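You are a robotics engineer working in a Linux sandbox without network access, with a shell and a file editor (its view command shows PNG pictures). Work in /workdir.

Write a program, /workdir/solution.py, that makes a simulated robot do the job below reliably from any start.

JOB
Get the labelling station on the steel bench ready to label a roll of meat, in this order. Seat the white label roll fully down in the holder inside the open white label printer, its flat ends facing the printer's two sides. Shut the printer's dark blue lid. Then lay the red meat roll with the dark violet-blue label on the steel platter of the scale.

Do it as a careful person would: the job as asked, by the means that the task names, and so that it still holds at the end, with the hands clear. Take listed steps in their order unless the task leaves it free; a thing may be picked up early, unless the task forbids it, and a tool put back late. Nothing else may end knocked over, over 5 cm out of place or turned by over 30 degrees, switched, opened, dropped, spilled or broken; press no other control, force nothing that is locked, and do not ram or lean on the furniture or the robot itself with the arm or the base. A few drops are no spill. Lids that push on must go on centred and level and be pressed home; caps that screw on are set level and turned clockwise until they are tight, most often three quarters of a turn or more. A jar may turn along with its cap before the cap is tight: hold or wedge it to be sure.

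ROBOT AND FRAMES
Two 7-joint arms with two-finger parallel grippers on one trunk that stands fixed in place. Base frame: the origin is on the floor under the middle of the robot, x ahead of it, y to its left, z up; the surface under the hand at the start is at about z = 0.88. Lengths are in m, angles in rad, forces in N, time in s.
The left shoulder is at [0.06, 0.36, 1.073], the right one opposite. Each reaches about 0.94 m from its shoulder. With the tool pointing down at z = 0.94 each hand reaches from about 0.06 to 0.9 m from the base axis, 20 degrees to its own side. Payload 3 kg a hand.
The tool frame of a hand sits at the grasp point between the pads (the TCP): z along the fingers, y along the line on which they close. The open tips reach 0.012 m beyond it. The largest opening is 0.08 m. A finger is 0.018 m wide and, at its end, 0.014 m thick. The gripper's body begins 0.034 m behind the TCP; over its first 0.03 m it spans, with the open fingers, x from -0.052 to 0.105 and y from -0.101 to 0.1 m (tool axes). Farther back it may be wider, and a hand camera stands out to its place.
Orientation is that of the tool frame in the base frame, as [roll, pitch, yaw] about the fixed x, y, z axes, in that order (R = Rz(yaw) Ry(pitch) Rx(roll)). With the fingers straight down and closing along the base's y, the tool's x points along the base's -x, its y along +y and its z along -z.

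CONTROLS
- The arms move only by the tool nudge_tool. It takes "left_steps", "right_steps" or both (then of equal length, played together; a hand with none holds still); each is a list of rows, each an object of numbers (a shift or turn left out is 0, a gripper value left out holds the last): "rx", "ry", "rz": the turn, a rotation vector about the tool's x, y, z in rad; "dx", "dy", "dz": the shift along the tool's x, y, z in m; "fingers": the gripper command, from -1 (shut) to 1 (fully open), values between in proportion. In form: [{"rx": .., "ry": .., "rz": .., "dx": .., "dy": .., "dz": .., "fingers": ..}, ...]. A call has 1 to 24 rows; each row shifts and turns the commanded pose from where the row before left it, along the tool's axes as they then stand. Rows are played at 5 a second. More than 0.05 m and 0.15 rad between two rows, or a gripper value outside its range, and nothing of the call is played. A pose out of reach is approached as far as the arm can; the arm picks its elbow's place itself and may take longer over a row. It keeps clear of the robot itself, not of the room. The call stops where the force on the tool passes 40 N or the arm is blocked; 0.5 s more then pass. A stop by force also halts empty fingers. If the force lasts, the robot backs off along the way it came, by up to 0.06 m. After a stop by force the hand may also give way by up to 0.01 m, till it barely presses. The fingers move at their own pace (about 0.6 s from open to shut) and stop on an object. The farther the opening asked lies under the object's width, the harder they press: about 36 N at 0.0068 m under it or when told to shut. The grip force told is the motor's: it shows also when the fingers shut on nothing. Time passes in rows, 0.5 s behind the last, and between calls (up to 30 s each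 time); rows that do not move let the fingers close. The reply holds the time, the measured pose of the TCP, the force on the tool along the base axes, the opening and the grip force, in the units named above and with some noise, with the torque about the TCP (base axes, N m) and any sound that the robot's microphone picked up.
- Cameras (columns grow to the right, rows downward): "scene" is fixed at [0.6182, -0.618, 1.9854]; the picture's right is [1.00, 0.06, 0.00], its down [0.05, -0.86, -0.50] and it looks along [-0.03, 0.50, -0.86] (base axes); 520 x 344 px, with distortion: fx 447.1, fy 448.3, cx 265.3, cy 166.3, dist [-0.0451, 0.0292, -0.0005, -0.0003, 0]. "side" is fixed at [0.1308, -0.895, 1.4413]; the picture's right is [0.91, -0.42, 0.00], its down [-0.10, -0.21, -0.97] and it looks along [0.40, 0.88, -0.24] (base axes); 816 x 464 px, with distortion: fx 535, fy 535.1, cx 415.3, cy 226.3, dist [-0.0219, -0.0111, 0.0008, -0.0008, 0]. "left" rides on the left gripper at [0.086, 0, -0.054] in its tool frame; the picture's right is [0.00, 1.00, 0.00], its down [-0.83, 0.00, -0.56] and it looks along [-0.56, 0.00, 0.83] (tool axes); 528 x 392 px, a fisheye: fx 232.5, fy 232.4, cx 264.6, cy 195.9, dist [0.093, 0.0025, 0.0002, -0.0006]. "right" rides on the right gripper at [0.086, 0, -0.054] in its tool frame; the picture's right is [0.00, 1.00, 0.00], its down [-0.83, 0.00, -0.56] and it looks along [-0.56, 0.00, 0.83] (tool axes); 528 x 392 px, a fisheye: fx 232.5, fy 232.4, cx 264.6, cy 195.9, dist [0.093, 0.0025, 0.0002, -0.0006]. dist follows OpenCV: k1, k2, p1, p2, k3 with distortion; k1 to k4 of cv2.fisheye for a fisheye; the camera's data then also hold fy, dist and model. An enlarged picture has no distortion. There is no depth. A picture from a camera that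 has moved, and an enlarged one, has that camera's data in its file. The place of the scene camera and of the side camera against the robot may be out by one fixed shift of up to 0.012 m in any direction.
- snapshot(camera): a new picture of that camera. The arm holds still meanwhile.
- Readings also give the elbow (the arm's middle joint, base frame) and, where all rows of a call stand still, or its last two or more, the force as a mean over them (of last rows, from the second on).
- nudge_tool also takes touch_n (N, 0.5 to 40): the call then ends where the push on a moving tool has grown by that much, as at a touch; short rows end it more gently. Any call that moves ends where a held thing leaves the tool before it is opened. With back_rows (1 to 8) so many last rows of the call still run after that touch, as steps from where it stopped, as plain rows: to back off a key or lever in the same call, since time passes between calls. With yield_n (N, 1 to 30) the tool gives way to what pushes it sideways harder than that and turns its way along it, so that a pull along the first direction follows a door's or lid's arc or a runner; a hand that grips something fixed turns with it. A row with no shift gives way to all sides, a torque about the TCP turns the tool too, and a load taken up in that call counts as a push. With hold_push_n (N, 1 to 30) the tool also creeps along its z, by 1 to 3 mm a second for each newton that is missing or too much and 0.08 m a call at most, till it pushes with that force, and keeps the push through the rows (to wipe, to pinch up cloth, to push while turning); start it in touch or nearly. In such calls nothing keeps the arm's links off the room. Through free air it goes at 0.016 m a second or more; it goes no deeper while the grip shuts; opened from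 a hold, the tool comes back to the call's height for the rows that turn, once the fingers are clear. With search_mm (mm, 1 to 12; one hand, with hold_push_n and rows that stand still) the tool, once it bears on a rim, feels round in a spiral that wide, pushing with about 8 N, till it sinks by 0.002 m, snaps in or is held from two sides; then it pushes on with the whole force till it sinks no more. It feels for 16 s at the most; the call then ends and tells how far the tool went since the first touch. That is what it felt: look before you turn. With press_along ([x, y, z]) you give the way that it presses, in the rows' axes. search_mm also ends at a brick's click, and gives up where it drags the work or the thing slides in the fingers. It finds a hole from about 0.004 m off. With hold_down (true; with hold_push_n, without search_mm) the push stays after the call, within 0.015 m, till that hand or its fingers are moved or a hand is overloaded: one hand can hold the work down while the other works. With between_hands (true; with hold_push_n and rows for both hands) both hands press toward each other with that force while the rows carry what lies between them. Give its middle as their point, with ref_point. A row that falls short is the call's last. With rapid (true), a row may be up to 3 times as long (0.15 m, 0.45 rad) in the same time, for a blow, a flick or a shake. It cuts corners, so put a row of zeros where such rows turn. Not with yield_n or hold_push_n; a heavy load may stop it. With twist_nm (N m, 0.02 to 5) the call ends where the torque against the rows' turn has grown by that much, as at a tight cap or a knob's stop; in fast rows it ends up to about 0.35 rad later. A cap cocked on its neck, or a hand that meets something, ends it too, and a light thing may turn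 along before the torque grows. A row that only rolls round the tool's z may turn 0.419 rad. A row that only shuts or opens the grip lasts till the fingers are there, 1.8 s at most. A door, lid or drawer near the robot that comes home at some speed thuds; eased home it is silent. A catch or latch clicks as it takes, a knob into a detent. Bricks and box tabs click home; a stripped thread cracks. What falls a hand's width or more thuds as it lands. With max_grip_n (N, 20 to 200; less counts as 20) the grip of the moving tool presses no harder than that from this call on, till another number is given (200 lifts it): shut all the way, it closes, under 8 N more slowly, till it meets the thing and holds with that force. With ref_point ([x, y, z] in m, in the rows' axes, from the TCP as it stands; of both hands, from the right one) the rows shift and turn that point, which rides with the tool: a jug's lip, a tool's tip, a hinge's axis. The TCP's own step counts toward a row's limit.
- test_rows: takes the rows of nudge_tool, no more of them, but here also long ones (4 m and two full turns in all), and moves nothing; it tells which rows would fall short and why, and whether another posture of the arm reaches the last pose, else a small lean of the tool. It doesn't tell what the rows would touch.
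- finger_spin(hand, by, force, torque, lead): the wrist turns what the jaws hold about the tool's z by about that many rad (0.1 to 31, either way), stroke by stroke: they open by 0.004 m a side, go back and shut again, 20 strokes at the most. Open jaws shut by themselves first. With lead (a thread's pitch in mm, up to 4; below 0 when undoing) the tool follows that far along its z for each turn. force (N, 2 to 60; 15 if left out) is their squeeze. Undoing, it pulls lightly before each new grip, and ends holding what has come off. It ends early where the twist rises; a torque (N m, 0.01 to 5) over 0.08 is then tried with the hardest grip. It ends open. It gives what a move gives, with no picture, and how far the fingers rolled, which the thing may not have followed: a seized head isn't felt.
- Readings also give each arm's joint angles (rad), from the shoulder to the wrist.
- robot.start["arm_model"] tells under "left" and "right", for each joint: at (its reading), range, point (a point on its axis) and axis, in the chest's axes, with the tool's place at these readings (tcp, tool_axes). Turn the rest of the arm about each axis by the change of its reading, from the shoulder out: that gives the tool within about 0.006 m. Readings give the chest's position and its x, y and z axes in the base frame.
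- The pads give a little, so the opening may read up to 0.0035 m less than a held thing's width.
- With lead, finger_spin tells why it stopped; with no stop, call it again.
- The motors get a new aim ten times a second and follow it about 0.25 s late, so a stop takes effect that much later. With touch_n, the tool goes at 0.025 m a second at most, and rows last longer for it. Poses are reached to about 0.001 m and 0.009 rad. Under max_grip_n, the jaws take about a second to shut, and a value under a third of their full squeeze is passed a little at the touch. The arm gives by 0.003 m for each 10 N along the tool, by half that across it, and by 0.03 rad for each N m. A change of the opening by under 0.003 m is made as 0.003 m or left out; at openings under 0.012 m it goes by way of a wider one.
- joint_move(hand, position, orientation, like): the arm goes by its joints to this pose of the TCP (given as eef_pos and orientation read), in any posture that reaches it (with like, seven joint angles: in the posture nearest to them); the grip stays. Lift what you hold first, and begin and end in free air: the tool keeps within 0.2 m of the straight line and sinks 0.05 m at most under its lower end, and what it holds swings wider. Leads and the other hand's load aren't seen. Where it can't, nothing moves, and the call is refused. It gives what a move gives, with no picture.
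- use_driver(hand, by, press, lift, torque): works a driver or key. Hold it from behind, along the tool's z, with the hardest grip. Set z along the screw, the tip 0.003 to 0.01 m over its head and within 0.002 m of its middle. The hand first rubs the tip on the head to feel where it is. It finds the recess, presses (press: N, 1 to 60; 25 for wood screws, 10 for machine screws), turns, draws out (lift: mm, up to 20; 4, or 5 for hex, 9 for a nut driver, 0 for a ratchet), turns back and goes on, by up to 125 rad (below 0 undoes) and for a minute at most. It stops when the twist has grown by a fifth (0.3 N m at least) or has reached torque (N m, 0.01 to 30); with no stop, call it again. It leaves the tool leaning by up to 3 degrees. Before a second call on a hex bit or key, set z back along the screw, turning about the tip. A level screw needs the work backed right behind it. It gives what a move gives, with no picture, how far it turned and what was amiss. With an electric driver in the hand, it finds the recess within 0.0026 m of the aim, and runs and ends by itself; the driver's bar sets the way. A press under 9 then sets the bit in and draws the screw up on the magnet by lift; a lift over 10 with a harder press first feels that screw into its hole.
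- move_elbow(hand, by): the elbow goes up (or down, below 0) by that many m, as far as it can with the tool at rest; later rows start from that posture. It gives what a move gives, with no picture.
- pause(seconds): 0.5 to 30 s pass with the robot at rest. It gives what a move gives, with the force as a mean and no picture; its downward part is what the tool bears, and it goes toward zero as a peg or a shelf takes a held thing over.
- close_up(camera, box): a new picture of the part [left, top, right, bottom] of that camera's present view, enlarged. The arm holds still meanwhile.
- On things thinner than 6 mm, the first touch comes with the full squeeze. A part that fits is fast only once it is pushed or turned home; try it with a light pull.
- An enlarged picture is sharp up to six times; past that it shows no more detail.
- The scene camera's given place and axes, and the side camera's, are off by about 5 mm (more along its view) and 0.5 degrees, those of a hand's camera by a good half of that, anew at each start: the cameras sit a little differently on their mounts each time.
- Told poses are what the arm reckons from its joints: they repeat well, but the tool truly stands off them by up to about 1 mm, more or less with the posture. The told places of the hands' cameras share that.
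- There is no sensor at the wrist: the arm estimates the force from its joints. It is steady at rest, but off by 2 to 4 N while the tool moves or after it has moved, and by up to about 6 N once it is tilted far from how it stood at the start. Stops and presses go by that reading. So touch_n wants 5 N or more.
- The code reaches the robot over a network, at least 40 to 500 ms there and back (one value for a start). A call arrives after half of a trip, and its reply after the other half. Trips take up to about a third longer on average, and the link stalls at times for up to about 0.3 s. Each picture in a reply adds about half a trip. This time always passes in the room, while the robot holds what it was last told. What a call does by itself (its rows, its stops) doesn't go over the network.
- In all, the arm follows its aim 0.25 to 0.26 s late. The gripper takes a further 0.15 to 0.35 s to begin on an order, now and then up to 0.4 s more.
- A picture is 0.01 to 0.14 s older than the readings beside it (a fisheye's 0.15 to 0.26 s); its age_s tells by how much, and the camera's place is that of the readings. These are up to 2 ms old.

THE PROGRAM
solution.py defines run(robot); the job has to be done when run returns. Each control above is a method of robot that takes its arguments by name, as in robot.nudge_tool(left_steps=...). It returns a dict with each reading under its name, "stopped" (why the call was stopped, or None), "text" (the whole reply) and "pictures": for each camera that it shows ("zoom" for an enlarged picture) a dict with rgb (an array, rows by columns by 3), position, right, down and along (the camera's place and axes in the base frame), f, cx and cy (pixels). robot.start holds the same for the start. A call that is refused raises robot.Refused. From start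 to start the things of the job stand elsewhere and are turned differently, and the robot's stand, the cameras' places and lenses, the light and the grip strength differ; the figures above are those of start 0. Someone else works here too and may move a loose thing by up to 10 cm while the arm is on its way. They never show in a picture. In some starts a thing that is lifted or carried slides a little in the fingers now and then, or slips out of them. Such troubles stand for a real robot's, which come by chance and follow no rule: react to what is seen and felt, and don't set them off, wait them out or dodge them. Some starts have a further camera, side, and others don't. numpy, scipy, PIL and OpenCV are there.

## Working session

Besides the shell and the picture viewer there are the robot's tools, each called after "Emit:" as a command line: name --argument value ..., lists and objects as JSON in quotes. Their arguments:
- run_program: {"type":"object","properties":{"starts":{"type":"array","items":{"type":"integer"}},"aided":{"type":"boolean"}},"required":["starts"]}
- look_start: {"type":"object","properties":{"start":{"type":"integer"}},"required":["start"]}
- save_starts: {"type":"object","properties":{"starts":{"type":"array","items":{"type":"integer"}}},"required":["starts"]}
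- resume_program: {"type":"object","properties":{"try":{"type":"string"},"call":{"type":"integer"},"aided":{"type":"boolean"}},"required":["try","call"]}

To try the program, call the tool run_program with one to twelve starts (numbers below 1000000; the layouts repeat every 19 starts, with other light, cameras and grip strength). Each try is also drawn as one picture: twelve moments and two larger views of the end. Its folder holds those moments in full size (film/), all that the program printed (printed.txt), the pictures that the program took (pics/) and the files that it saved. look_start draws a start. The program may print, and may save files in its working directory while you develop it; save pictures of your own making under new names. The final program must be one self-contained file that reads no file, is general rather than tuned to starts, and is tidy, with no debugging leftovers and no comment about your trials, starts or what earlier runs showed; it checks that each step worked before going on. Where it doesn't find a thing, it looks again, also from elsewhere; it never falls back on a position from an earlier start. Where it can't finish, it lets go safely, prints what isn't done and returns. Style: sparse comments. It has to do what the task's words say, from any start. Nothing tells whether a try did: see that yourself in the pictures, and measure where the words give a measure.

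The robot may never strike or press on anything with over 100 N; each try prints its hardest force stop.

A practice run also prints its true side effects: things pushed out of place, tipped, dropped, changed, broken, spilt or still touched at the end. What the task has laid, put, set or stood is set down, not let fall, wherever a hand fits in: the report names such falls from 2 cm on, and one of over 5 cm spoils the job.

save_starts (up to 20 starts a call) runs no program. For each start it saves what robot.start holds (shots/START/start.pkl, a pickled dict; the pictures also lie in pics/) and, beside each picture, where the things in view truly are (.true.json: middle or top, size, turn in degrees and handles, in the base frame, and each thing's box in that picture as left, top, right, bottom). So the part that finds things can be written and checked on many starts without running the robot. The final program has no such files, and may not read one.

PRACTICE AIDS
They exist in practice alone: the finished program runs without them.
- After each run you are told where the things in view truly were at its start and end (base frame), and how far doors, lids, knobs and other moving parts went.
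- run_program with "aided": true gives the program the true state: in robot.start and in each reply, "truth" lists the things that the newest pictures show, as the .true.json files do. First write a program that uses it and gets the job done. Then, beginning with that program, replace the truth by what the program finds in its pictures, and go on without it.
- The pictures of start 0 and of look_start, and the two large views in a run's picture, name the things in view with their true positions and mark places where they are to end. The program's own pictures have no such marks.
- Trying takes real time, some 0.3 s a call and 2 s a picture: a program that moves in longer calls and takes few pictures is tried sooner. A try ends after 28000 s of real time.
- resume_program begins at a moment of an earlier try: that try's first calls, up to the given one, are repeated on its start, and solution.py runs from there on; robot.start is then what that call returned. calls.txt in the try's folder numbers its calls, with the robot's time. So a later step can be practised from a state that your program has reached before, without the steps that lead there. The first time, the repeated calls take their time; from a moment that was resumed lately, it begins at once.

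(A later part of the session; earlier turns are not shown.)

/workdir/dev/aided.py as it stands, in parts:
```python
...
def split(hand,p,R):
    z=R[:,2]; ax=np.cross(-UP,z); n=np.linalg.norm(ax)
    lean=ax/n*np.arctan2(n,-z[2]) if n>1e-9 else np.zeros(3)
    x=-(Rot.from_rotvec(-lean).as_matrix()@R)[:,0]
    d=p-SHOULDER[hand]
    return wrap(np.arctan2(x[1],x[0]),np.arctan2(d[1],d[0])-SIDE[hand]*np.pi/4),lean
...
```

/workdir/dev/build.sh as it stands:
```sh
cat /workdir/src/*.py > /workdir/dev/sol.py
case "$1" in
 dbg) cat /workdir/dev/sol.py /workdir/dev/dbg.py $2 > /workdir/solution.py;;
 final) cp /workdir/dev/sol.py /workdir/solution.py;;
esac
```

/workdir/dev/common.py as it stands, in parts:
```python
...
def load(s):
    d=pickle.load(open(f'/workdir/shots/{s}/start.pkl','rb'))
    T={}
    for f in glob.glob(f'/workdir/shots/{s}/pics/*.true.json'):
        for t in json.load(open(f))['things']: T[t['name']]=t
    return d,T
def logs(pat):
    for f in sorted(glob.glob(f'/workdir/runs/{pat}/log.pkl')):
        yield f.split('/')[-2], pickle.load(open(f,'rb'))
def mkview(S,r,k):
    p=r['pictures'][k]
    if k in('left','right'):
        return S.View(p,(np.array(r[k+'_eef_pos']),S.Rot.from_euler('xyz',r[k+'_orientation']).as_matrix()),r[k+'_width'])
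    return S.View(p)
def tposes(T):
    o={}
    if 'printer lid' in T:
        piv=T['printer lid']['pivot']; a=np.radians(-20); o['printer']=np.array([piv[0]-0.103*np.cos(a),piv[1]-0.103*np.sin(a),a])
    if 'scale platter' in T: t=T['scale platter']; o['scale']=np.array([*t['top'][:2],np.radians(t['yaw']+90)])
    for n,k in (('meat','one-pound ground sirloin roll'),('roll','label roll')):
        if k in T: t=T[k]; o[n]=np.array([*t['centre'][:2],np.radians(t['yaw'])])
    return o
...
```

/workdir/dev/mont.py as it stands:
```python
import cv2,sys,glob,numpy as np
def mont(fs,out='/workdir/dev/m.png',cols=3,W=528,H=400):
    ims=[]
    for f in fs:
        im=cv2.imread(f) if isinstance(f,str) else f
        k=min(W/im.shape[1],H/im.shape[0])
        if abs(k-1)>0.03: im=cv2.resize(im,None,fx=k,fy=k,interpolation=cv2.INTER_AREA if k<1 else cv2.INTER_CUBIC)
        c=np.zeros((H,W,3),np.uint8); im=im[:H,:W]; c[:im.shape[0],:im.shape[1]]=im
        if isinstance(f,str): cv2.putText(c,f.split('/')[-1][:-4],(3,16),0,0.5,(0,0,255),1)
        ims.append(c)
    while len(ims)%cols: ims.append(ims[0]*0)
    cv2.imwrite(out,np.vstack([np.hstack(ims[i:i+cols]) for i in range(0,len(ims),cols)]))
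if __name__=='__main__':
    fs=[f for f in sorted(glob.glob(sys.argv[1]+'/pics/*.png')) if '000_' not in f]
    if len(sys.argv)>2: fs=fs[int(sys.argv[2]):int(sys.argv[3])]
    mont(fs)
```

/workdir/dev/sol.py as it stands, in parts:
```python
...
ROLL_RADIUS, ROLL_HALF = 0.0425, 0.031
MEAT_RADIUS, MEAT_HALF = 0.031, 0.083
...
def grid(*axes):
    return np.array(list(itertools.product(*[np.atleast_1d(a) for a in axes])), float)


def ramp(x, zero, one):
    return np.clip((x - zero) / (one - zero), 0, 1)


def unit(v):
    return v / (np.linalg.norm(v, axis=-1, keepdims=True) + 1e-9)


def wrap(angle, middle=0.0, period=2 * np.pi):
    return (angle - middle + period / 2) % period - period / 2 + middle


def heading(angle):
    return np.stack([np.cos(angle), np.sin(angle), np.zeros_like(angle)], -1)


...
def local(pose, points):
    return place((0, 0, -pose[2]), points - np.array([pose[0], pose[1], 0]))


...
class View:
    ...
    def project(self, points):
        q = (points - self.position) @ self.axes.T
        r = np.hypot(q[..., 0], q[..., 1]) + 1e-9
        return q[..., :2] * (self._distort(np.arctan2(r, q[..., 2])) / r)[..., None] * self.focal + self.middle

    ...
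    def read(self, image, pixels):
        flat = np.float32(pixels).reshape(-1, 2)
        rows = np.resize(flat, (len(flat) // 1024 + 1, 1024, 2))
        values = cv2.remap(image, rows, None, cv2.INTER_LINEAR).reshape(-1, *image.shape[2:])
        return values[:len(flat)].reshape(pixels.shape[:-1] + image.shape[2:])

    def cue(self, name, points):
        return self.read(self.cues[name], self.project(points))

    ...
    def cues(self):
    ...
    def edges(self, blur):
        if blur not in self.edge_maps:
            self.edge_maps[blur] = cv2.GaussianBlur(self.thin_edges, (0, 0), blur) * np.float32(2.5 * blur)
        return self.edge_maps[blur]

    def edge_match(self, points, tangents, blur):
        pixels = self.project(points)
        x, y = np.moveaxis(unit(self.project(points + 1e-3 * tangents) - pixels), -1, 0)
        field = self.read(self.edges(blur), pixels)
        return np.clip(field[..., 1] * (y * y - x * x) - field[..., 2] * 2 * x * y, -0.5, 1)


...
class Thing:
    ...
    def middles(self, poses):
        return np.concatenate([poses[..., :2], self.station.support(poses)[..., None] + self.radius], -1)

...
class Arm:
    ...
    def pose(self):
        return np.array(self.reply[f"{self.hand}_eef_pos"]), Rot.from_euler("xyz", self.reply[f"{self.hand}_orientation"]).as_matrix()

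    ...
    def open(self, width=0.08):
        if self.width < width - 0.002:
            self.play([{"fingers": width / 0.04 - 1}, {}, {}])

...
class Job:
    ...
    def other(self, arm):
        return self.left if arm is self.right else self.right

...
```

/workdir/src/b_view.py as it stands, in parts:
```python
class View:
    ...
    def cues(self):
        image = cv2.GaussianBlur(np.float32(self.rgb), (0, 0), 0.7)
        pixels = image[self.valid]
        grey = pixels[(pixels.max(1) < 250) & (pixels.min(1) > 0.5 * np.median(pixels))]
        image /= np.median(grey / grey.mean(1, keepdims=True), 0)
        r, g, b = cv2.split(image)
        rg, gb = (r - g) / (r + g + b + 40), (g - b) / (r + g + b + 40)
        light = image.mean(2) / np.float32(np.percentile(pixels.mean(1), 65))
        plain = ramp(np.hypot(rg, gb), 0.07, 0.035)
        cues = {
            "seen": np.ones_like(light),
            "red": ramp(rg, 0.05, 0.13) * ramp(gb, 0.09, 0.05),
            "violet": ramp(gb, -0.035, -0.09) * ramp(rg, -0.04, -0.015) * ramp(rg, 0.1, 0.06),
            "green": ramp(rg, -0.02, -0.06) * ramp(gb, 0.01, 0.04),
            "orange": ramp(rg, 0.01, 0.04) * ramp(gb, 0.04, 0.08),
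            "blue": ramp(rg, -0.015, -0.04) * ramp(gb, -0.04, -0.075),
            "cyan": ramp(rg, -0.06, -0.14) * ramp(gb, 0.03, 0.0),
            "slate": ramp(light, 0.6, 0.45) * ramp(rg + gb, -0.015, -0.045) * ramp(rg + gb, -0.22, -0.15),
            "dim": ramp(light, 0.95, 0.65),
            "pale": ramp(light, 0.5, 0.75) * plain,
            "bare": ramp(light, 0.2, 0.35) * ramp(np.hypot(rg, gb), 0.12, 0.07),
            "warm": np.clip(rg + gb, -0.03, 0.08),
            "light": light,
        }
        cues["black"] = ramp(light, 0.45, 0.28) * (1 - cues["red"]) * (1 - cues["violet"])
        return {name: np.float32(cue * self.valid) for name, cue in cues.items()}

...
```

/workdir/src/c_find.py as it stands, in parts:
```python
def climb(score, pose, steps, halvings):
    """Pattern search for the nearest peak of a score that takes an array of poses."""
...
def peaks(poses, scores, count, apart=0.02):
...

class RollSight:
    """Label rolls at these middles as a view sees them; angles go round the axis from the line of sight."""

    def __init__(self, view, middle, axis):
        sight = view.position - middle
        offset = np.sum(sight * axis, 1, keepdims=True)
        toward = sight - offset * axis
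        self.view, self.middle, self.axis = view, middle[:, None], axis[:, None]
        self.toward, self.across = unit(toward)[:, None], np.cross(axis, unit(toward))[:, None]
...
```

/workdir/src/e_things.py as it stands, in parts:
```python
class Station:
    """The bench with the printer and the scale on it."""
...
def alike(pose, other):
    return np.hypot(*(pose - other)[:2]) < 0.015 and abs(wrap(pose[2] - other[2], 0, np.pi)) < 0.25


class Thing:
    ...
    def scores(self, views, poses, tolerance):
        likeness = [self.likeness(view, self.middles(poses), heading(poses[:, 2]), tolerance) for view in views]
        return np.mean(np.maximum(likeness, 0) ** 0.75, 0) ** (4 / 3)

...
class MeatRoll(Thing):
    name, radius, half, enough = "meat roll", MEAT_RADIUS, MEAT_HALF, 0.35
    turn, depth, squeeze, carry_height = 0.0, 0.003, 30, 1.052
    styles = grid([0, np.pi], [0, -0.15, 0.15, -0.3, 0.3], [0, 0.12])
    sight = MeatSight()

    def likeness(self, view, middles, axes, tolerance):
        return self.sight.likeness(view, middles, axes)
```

View /workdir/dev/m.png

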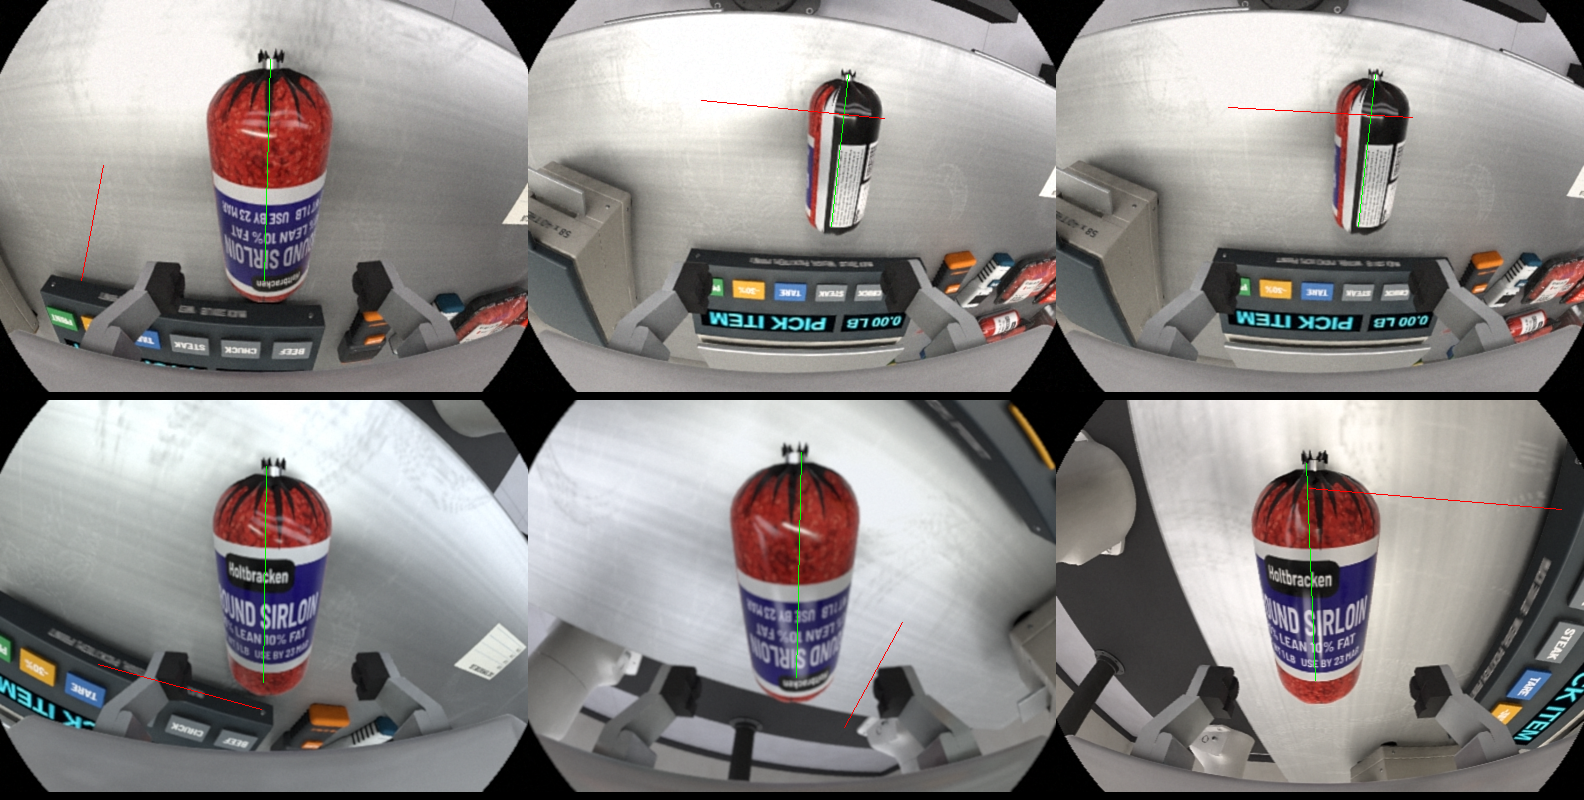

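```bash
cd /workdir && cp -r src dev/src_bak1 && python3 - <<'EOF'
s=open('src/c_find.py').read()
i=s.index('class RollSight:')
s=s[:i]+'''class Sight:
    """Rolls at these middles as a view sees them; angles go round the axis from the line of sight."""

    def __init__(self, view, middle, axis):
        sight = view.position - middle
        offset = np.sum(sight * axis, 1, keepdims=True)
        toward = sight - offset * axis
        self.view, self.middle, self.axis = view, middle[:, None], axis[:, None]
        self.toward, self.across = unit(toward)[:, None], np.cross(axis, unit(toward))[:, None]
        self.limb = np.arccos(np.minimum(self.radius / (np.linalg.norm(toward, axis=1, keepdims=True) + 1e-9), 1))
        self.near = np.sign(offset) * self.half
        self.end_seen = ramp((np.abs(offset[:, 0]) - self.half) / np.linalg.norm(sight, axis=1), 0.05, 0.3)

    def radial(self, angle):
        return np.cos(angle)[..., None] * self.toward + np.sin(angle)[..., None] * self.across

    def spot(self, angle, along, extra=0.0):
        return self.middle + (self.radius + extra) * self.radial(angle) + (along + 0 * angle)[..., None] * self.axis

    def flanks(self, blur):
        side, along = grid([-1, 1], np.linspace(-0.8, 0.8, 5) * self.half).T
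        return self.view.edge_match(self.spot(self.limb * side, along), self.axis, blur).mean(1)


class RollSight(Sight):
    radius, half = ROLL_RADIUS, ROLL_HALF

    def likeness(self, tolerance):
        """Outline, blank paper and brown core, against any ground."""
        view, limb, near = self.view, self.limb, self.near
        blur = view.blur(self.middle.mean((0, 1)), tolerance)

        def arc(angle, along):
            return view.edge_match(self.spot(angle, along), self.radial(angle + np.pi / 2), blur).mean(1)

        spread = np.linspace(-0.85, 0.85, 7)
        outline = self.flanks(blur) + 0.7 * (arc(limb * spread, near) + arc(limb * spread, -near))
        outline += 0.7 * self.end_seen * arc(np.pi + (np.pi - limb) * spread, near)
        side, along = grid([-0.45, 0, 0.45], [-0.01, 0.01]).T
        paper = view.project(self.spot(limb * side, along))
        blank = view.read(view.cues["pale"], paper) * ramp(view.read(view.edges(blur), paper)[..., 0], 0.9, 0.2)
        ring = np.linspace(0, 2 * np.pi, 8, endpoint=False) + 0 * limb
        core, face = (view.cue("warm", self.spot(ring, near, extra)).mean(1) for extra in (-0.0245, -0.0105))
        return (outline / 2.4 + 0.3 * self.end_seen * ramp(core - face, 0, 0.03)) * blank.mean(1) ** 2

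    def contrast(self):
        """How much lighter it is just inside the outline than just outside: for a dark ground."""
        spread = np.linspace(-0.8, 0.8, 7)
        side, along = np.vstack([grid([-1, 1], spread), grid(spread, [-1, 1])]).T
        inner, outer = (self.spot(self.limb * side, along * (self.half + d), d) for d in (-0.001, 0.001))
        step = np.log((self.view.cue("light", inner) + 0.02) / (self.view.cue("light", outer) + 0.02))
        return (ramp(step, 0.05, 0.8) * (self.view.cue("seen", outer) > 0.99)).mean(1)


def skin_weights(body, tips, outside):
    """A row of weights on the inks red, violet and black at these points, for each way that the meat can lie.

    Its skin is red with the violet label on one side, and black with white panels on the other."""
    along, angle = np.vstack([body, tips * (0.07, 0.8)]).T
    rows = []
    for way, spin in grid([-1, 1], np.radians(np.arange(0, 360, 15))):
        off, turn = np.abs(way * along + 0.012), np.abs(wrap(angle + spin))
        white = (off < 0.041) & ((turn < 1.4) | (turn > 2.3)) | (np.abs(turn - 2.01) < 0.19)
        ink = np.select([(off < 0.033) & (turn < 1.4), white, turn < 2], [1, -1, 0], 2)[:, None] == np.arange(3)
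        share, blank = unit(ink.sum(0) ** 0.25) ** 2, ~ink.any(1, keepdims=True)
        on_skin = ink * share / np.maximum(ink.sum(0), 1) - 0.7 * blank / blank.sum()
        rows.append(np.r_[on_skin.ravel(), np.tile(-share / share.max() / outside, outside)])
    return np.array(rows)


class MeatSight(Sight):
    """The meat roll: a cylinder with a dome at each end."""

    radius, half = MEAT_RADIUS, 0.045
    BODY = grid(np.linspace(-0.056, 0.056, 15), np.linspace(-1.15, 1.15, 7))
    TIPS = grid([-1, 1], np.linspace(-0.9, 0.9, 5))
    RIMS = grid([-1, 1], [-1.2, -0.8, -0.4, 0.4, 0.8, 1.2])
    BESIDE = grid(np.linspace(-0.045, 0.045, 5), [-1, 1])
    WEIGHTS = skin_weights(BODY, TIPS, len(RIMS) + len(BESIDE))

    def dome(self, end, angle, extra=0.0):
        centre = self.middle + self.half * end[:, None] * self.axis
        outward = end[:, None] * unit(np.cross(self.across, centre - self.view.position))
        return centre + (self.radius + extra) * (np.cos(angle)[:, None] * outward + np.sin(angle)[:, None] * self.across)

    def likeness(self, tolerance):
        view = self.view
        blur = view.blur(self.middle.mean((0, 1)), tolerance)
        end, angle = self.RIMS.T
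        rims = self.dome(end, angle)
        outline = self.flanks(blur) + view.edge_match(rims, unit(self.dome(end, angle + 0.01) - rims), blur).mean(1)
        along, side = self.BESIDE.T
        points = np.hstack([self.spot(self.BODY[:, 1], self.BODY[:, 0]), self.dome(*self.TIPS.T, -0.005),
                            self.dome(end, angle, 0.005), self.spot(self.limb * side, along, 0.004)])
        inks = view.read(np.dstack([view.cues[name] for name in ("red", "violet", "black")]), view.project(points))
        skin = (inks.reshape(len(points), -1) @ self.WEIGHTS.T).max(1)
        return skin * ramp(outline, -0.2, 1.5)
'''
open('src/c_find.py','w').write(s)
s=open('src/e_things.py').read()
s=s.replace('''    sight = MeatSight()
''','').replace("self.sight.likeness(view, middles, axes)","MeatSight(view, middles, axes).likeness(tolerance)")
open('src/e_things.py','w').write(s)
EOF
cat > dev/ev.py <<'EOF'
"""Offline evaluation over logged runs: groups of search views and single hover views."""
import os; os.environ['OMP_NUM_THREADS']=os.environ['OPENBLAS_NUM_THREADS']='1'
import sys,time,re; sys.path.insert(0,'/workdir/dev')
from common import *; from sol import *; import sol as S
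cv2.setNumThreads(1)
KEY={'roll':'label roll','meat':'one-pound ground sirloin roll'}
def layout(n): return int(n.split('start')[1])%19
def cases(pat,kind):
    for n,log in logs(pat):
        T=dict(load(layout(n))[1]); tp=tposes(T); st=Station(tp['printer'],tp['scale']); group=[]; aided='truth' in log[0][1]; lifted=False
        thing=(LabelRoll if kind=='roll' else MeatRoll)(st); hand='right' if kind=='roll' else 'left'
        for tag,r in log[1:]:
            for t in r.get('truth') or []: T[t['name']]=t
            k=list(r['pictures'])[0]
            if k not in('left','right'): continue
            P=np.array(r[k+'_eef_pos']); t=T[KEY[kind]]; c=np.array(t['centre']); pose=np.r_[c[:2],np.radians(t['yaw'])]
            if lifted or c[2]<0.9 or (kind=='roll' and abs(c[2]-0.955)<0.01): continue
            if (abs(P[0]-0.34)<0.004 and abs(P[2]-1.22)<0.004) or (abs(P[0]-0.42)<0.004 and abs(P[2]-1.14)<0.004):
                group.append(mkview(S,r,k))
                if len(group)==3:
                    if k==hand: yield n,tag,thing,group,pose,None
                    group=[]
            elif r[k+'_width']>0.075 and np.hypot(*(P-c)[:2])<0.075 and 0.05<P[2]-c[2]<0.18:
                yield n,tag,thing,[mkview(S,r,k)],pose,pose+[0.004,-0.004,0.05]
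                if not aided and P[2]-c[2]<0.1: lifted=True
            elif kind=='meat' and c[2]>1 and k=='left' and abs(P[2]-1.2)<0.004 and tag!=log[-1][0]:
                yield n,tag,thing,[mkview(S,r,k)],pose,None
def judge(n,tag,thing,V,pose,exp):
    poses=grid(np.arange(0.18,1.0,0.012),np.arange(-0.55,0.65,0.012),np.arange(0,np.pi,np.pi/12))
    if exp is not None: poses=poses[np.hypot(*(poses-exp)[:,:2].T)<0.13]
    rough=np.concatenate([thing.scores(V,p,0.004) for p in np.array_split(poses,len(poses)//3000+1)]); F=[]
    for p in peaks(poses,rough,10)+([] if exp is None else [exp]):
        p,_=climb(lambda q:thing.scores(V,q,0.003),p,(0.004,0.004,0.1),2); F.append(climb(lambda q:thing.scores(V,q,0.0015),p,(0.002,0.002,0.04),3))
    near=lambda f: np.hypot(*(f[0]-pose)[:2])<0.035 and abs(wrap(f[0][2]-pose[2],0,np.pi))<0.25 and thing.name[0]=='m'
    good=max([f for f in F if alike(f[0],pose) or near(f)],key=lambda f:f[1],default=(pose*np.nan,0)); bad=max([f for f in F if not (alike(f[0],pose) or near(f))],key=lambda f:f[1],default=(pose,0))
    d=local(pose,good[0]*(1,1,0))*1e3
    return good[1],bad[1],d[0],d[1],np.degrees(wrap(good[0][2]-pose[2],0,np.pi)),np.hypot(*(bad[0]-pose)[:2])
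def one(a):
    return [(c[0],c[1],'hover' if c[5] is not None else 'wide%d'%len(c[3]),judge(*c)) for c in cases(*a)]
if __name__=='__main__':
    from multiprocessing import Pool
    R={}; t0=time.time()
    names=[f.split('/')[-2] for pat in sys.argv[2:] for f in sorted(glob.glob(f'/workdir/runs/{pat}/log.pkl'))]
    for res in Pool().imap(one,[(n,sys.argv[1]) for n in names]):
      for n,tag,k,j in res:
        R.setdefault(k,[]).append(j)
        if j[0]<float(os.environ.get('LOW',0.45)) or j[1]>0.7*j[0] or max(map(abs,j[2:5]))>7: print(n,tag,k,'true %.2f false %.2f err %.0f %.0f %.0f (false at %.2f)'%j)
    for k,a in R.items():
        a=np.array(a); print(k,len(a),'true min/med %.2f %.2f false med/max %.2f %.2f'%(a[:,0].min(),np.median(a[:,0]),np.median(a[:,1]),a[:,1].max()),'err mean',np.nanmean(a[:,2:5],0).round(1),'sd',np.nanstd(a[:,2:5],0).round(1))
    print('%.0fs'%(time.time()-t0))
EOF
nproc; sh dev/build.sh && LOW=0.35 python3 dev/ev.py meat '011*' '009*' '010*' 2>&1 | tail -50
```

```text
2
009_start35 90 hover true 0.56 false 0.11 err 9 -5 -1 (false at 0.09)
010_start112 81 wide3 true 0.64 false 0.12 err 7 3 -1 (false at 0.19)
010_start112 85 hover true 0.70 false 0.15 err 8 2 -0 (false at 0.03)
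010_start112 88 hover true 0.69 false 0.16 err 7 1 -1 (false at 0.02)
wide3 24 true min/med 0.41 0.67 false med/max 0.12 0.18 err mean [1.6 0.4 0.1] sd [2.8 2.8 0.8]
hover 40 true min/med 0.49 0.68 false med/max 0.14 0.22 err mean [ 1.9 -0.2 -0. ] sd [2.8 2.7 0.9]
wide1 7 true min/med 0.66 0.68 false med/max 0.23 0.26 err mean [1.7 0.8 0.2] sd [2.5 1.8 0.4]
81s
```

```bash
cd /workdir && sed -i 's/MEAT_RADIUS, MEAT_HALF, 0.35/MEAT_RADIUS, MEAT_HALF, 0.3/' src/e_things.py && sh dev/build.sh && LOW=0.55 python3 dev/ev.py roll '011*' '009*' '010*' '008*' '007*' 2>&1 | tail -50
```

```text
011_start39 28 wide3 true 0.46 false 0.46 err 2 3 0 (false at 0.43)
011_start39 32 hover true 0.57 false 0.55 err -1 0 -2 (false at 0.01)
011_start39 35 hover true 0.51 false 0.38 err -2 -3 1 (false at 0.01)
011_start39 47 wide3 true 0.30 false 0.24 err 1 3 2 (false at 0.45)
011_start39 51 hover true 0.59 false 0.45 err -1 1 -1 (false at 0.01)
011_start39 54 hover true 0.52 false 0.38 err 2 -4 -0 (false at 0.02)
011_start39 75 wide3 true 0.50 false 0.47 err 1 1 -1 (false at 0.43)
011_start39 79 hover true 0.52 false 0.49 err -1 2 -3 (false at 0.00)
011_start39 82 hover true 0.48 false 0.54 err -1 -8 8 (false at 0.02)
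011_start40 32 hover true 0.37 false 0.39 err 1 -1 1 (false at 0.12)
011_start40 35 hover true 0.57 false 0.47 err 1 -2 2 (false at 0.01)
011_start40 66 wide3 true 0.48 false 0.25 err 1 2 1 (false at 0.01)
011_start40 73 hover true 0.79 false 0.56 err -1 1 0 (false at 0.00)
011_start42 36 hover true 0.67 false 0.48 err 0 3 0 (false at 0.01)
011_start42 70 wide3 true 0.35 false 0.16 err 3 1 5 (false at 0.30)
011_start42 74 hover true 0.37 false 0.31 err 0 7 -2 (false at 0.06)
011_start42 77 hover true 0.54 false 0.40 err -1 3 -2 (false at 0.02)
011_start45 36 hover true 0.58 false 0.55 err -4 2 -1 (false at 0.01)
011_start45 69 hover true 0.63 false 0.47 err -0 2 1 (false at 0.01)
011_start48 35 hover true 0.67 false 0.47 err -0 3 1 (false at 0.00)
009_start35 33 hover true 0.53 false 0.45 err 4 3 -1 (false at 0.01)
010_start109 35 hover true 0.67 false 0.59 err -1 0 -1 (false at 0.01)
010_start112 32 hover true 0.52 false 0.60 err -0 -3 1 (false at 0.12)
010_start113 28 wide3 true 0.89 false 0.36 err -8 4 -1 (false at 0.37)
010_start113 32 hover true 0.60 false 0.44 err 5 -1 2 (false at 0.01)
010_start113 35 hover true 0.55 false 0.54 err 3 -0 -0 (false at 0.00)
008_start20 28 wide3 true 0.64 false 0.46 err 1 3 -2 (false at 0.43)
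008_start20 32 hover true 0.53 false 0.58 err -1 6 -5 (false at 0.01)
007_start10 r_low hover true 0.59 false 0.52 err -1 -2 1 (false at 0.01)
007_start6 r_high hover true 0.52 false 0.48 err -2 -2 -3 (false at 0.01)
007_start6 r_low hover true 0.51 false 0.47 err 0 -2 -0 (false at 0.01)
007_start7 r_low hover true 0.62 false 0.48 err -2 -0 0 (false at 0.00)
007_start8 r_low hover true 0.58 false 0.46 err 1 -0 -1 (false at 0.01)
007_start9 r_high hover true 0.53 false 0.36 err -3 -1 2 (false at 0.01)
007_start9 r_low hover true 0.77 false 0.56 err -2 -2 -1 (false at 0.01)
wide3 25 true min/med 0.30 0.85 false med/max 0.36 0.47 err mean [0.3 1.7 0.2] sd [3.2 2.1 1.5]
hover 65 true min/med 0.37 0.66 false med/max 0.45 0.60 err mean [-0.2  0.3  0. ] sd [2.  2.7 1.6]
44s
```

```bash
cd /workdir && cat > dev/show.py <<'EOF'
import sys; sys.path.insert(0,'/workdir/dev')
from ev import *
from mont import mont
def draw(im,v,thing,p,col):
    s=S.RollSight(v,thing.middles(p[None]),heading(p[None,2]))
    a=np.linspace(0,2*np.pi,25)[None]
    for e in (-1,1):
        q=np.int32(v.project(s.spot(a,np.array([[e*thing.half]]),thing.radius-ROLL_RADIUS))[0]); 
        for x in q: cv2.circle(im,tuple(int(i) for i in x),1,col,-1)
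kind=sys.argv[1]; ims=[]
for a in sys.argv[2:]:
    n,tag=a.split(':')
    for c in cases(n,kind):
        if str(c[1])!=tag: continue
        n,tag_,thing,V,pose,exp=c
        poses=grid(np.arange(0.18,1.0,0.012),np.arange(-0.55,0.65,0.012),np.arange(0,np.pi,np.pi/12))
        if exp is not None: poses=poses[np.hypot(*(poses-exp)[:,:2].T)<0.13]
        rough=np.concatenate([thing.scores(V,p,0.004) for p in np.array_split(poses,len(poses)//3000+1)]); F=[]
        for p in peaks(poses,rough,10):
            p,_=climb(lambda q:thing.scores(V,q,0.003),p,(0.004,0.004,0.1),2); F.append(climb(lambda q:thing.scores(V,q,0.0015),p,(0.002,0.002,0.04),3))
        bad=max([f for f in F if not alike(f[0],pose)],key=lambda f:f[1])[0]
        print(a,'bad',bad.round(3),thing.middles(bad)[2].round(3),[round(thing.scores([v],bad[None],0.0015)[0],2) for v in V],'true',[round(thing.scores([v],pose[None],0.0015)[0],2) for v in V])
        for v in V:
            im=v.rgb[:,:,::-1].copy(); draw(im,v,thing,bad,(0,0,255)); ims.append(im)
mont(ims)
EOF
python3 dev/show.py roll 011_start39:28 011_start39:47 011_start40:32 010_start112:32 011_start42:74
```

```text
011_start39:28 bad [0.334 0.288 1.549] 0.922 [np.float64(0.59), np.float64(0.54), np.float64(0.28)] true [np.float64(0.42), np.float64(0.27), np.float64(0.31)]
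011_start39:47 bad [0.353 0.31  1.469] 0.922 [np.float64(0.0), np.float64(0.48), np.float64(0.34)] true [np.float64(0.37), np.float64(0.15), np.float64(0.09)]
011_start40:32 bad [0.321 0.107 0.674] 0.922 [np.float64(0.39)] true [np.float64(0.29)]
010_start112:32 bad [0.269 0.028 1.563] 0.922 [np.float64(0.6)] true [np.float64(0.34)]
011_start42:74 bad [ 0.584 -0.144 -0.05 ] 0.922 [np.float64(0.31)] true [np.float64(0.14)]
```

View /workdir/dev/m.png

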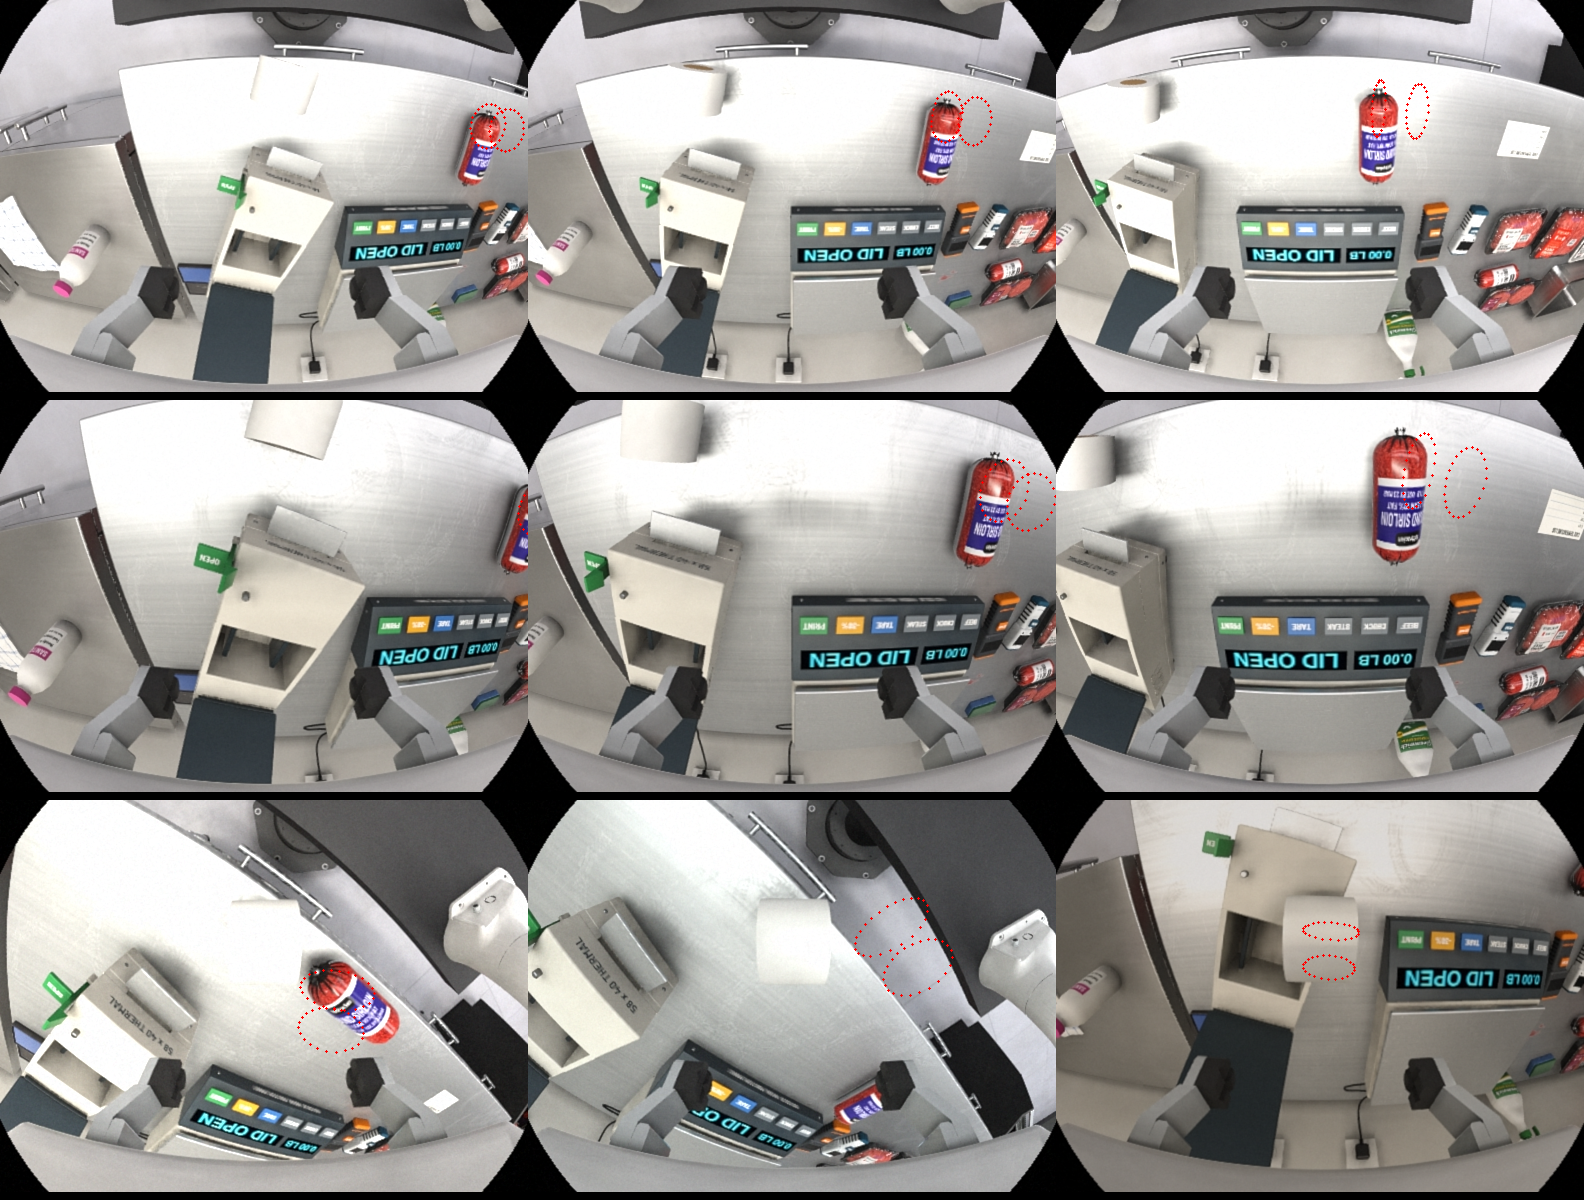

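```bash
cd /workdir && python3 - <<'EOF'
s=open('src/c_find.py').read()
s=s.replace('''        ring = np.linspace(0, 2 * np.pi, 8, endpoint=False) + 0 * limb
''','''        side, along = grid([-0.6, -0.2, 0.2, 0.6], [-0.023, 0, 0.023]).T
        printed = view.cue("coloured", self.spot(limb * side, along)).mean(1)
        ring = np.linspace(0, 2 * np.pi, 8, endpoint=False) + 0 * limb
''').replace("* blank.mean(1) ** 2\n","* (blank.mean(1) * (1 - printed) ** 2) ** 2\n")
s=s.replace('''core, face = (view.cue("warm", self.spot(ring, near, extra)).mean(1) for extra in (-0.0245, -0.0105))''','''core, face = (view.cue("warm", self.spot(ring, near, extra)).mean(1) for extra in (-0.0245, -0.0105))''')
open('src/c_find.py','w').write(s)
s=open('src/b_view.py').read()
s=s.replace('''            "warm": np.clip(rg + gb, -0.03, 0.08),
''','''            "coloured": ramp(np.hypot(rg, gb), 0.07, 0.12),
            "warm": np.clip(rg + gb, -0.03, 0.08) * ramp(rg, 0.13, 0.08),
''')
open('src/b_view.py','w').write(s)
s=open('src/e_things.py').read()
s=s.replace("< 0.13]","< 0.07]")
open('src/e_things.py','w').write(s)
EOF
sed -i 's/<0.13\]/<0.07]/' dev/ev.py dev/show.py
sh dev/build.sh && LOW=0.45 python3 dev/ev.py roll '011*' '009*' '010*' '008*' '007*' 2>&1 | tail -50
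```

```text
011_start39 28 wide3 true 0.46 false 0.44 err 2 3 0 (false at 0.38)
011_start39 32 hover true 0.57 false 0.55 err -1 0 -2 (false at 0.01)
011_start39 35 hover true 0.51 false 0.38 err -2 -3 1 (false at 0.01)
011_start39 47 wide3 true 0.30 false 0.21 err 1 3 2 (false at 0.06)
011_start39 51 hover true 0.59 false 0.45 err -1 1 -1 (false at 0.01)
011_start39 54 hover true 0.52 false 0.38 err 2 -4 -0 (false at 0.02)
011_start39 75 wide3 true 0.50 false 0.43 err 1 1 -1 (false at 0.38)
011_start39 79 hover true 0.52 false 0.49 err -1 2 -3 (false at 0.00)
011_start39 82 hover true 0.48 false 0.54 err -1 -8 8 (false at 0.02)
011_start40 32 hover true 0.37 false 0.29 err 1 -1 1 (false at 0.05)
011_start40 35 hover true 0.57 false 0.47 err 1 -2 2 (false at 0.01)
011_start40 73 hover true 0.79 false 0.56 err -1 1 0 (false at 0.00)
011_start42 36 hover true 0.67 false 0.48 err 0 3 0 (false at 0.01)
011_start42 70 wide3 true 0.35 false 0.18 err 3 1 5 (false at 0.19)
011_start42 74 hover true 0.37 false 0.32 err 0 7 -2 (false at 0.02)
011_start42 77 hover true 0.54 false 0.40 err -1 3 -2 (false at 0.02)
011_start45 36 hover true 0.58 false 0.55 err -4 2 -1 (false at 0.01)
011_start45 69 hover true 0.63 false 0.47 err -0 2 1 (false at 0.01)
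011_start48 35 hover true 0.67 false 0.47 err -0 3 1 (false at 0.00)
009_start35 33 hover true 0.53 false 0.45 err 4 3 -1 (false at 0.01)
010_start109 35 hover true 0.67 false 0.59 err -1 0 -1 (false at 0.01)
010_start112 32 hover true 0.52 false 0.45 err -0 -3 1 (false at 0.01)
010_start113 28 wide3 true 0.89 false 0.36 err -8 4 -1 (false at 0.37)
010_start113 32 hover true 0.60 false 0.44 err 5 -1 2 (false at 0.01)
010_start113 35 hover true 0.55 false 0.54 err 3 -0 -0 (false at 0.00)
008_start20 32 hover true 0.53 false 0.58 err -1 6 -5 (false at 0.01)
007_start10 r_low hover true 0.59 false 0.52 err -1 -2 1 (false at 0.01)
007_start6 r_high hover true 0.52 false 0.48 err -2 -2 -3 (false at 0.01)
007_start6 r_low hover true 0.51 false 0.47 err 0 -2 0 (false at 0.01)
007_start7 r_low hover true 0.62 false 0.48 err -2 -0 0 (false at 0.00)
007_start8 r_low hover true 0.58 false 0.46 err 1 -0 -1 (false at 0.01)
007_start9 r_low hover true 0.77 false 0.56 err -2 -2 -1 (false at 0.01)
wide3 25 true min/med 0.30 0.85 false med/max 0.34 0.44 err mean [0.3 1.7 0.2] sd [3.2 2.1 1.5]
hover 65 true min/med 0.37 0.66 false med/max 0.45 0.59 err mean [-0.1  0.4 -0. ] sd [2.  2.6 1.6]
47s
```

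```bash
cd /workdir && python3 dev/show.py roll 011_start39:28 010_start113:28 010_start106:28 010_start107:28 | cut -c1-200
```

```text
011_start39:28 bad [0.228 0.227 0.   ] 0.922 [np.float64(0.5), np.float64(0.39), np.float64(0.43)] true [np.float64(0.42), np.float64(0.27), np.float64(0.31)]
010_start113:28 bad [ 0.225 -0.232  0.   ] 0.922 [np.float64(0.36), np.float64(0.39), np.float64(0.33)] true [np.float64(0.3), np.float64(0.12), np.float64(0.17)]
010_start106:28 bad [ 0.227 -0.25   0.01 ] 0.922 [np.float64(0.36), np.float64(0.41), np.float64(0.3)] true [np.float64(0.58), np.float64(0.58), np.float64(0.74)]
010_start107:28 bad [0.396 0.073 0.11 ] 0.922 [np.float64(0.27), np.float64(0.45), np.float64(0.49)] true [np.float64(0.69), np.float64(0.75), np.float64(0.82)]
```

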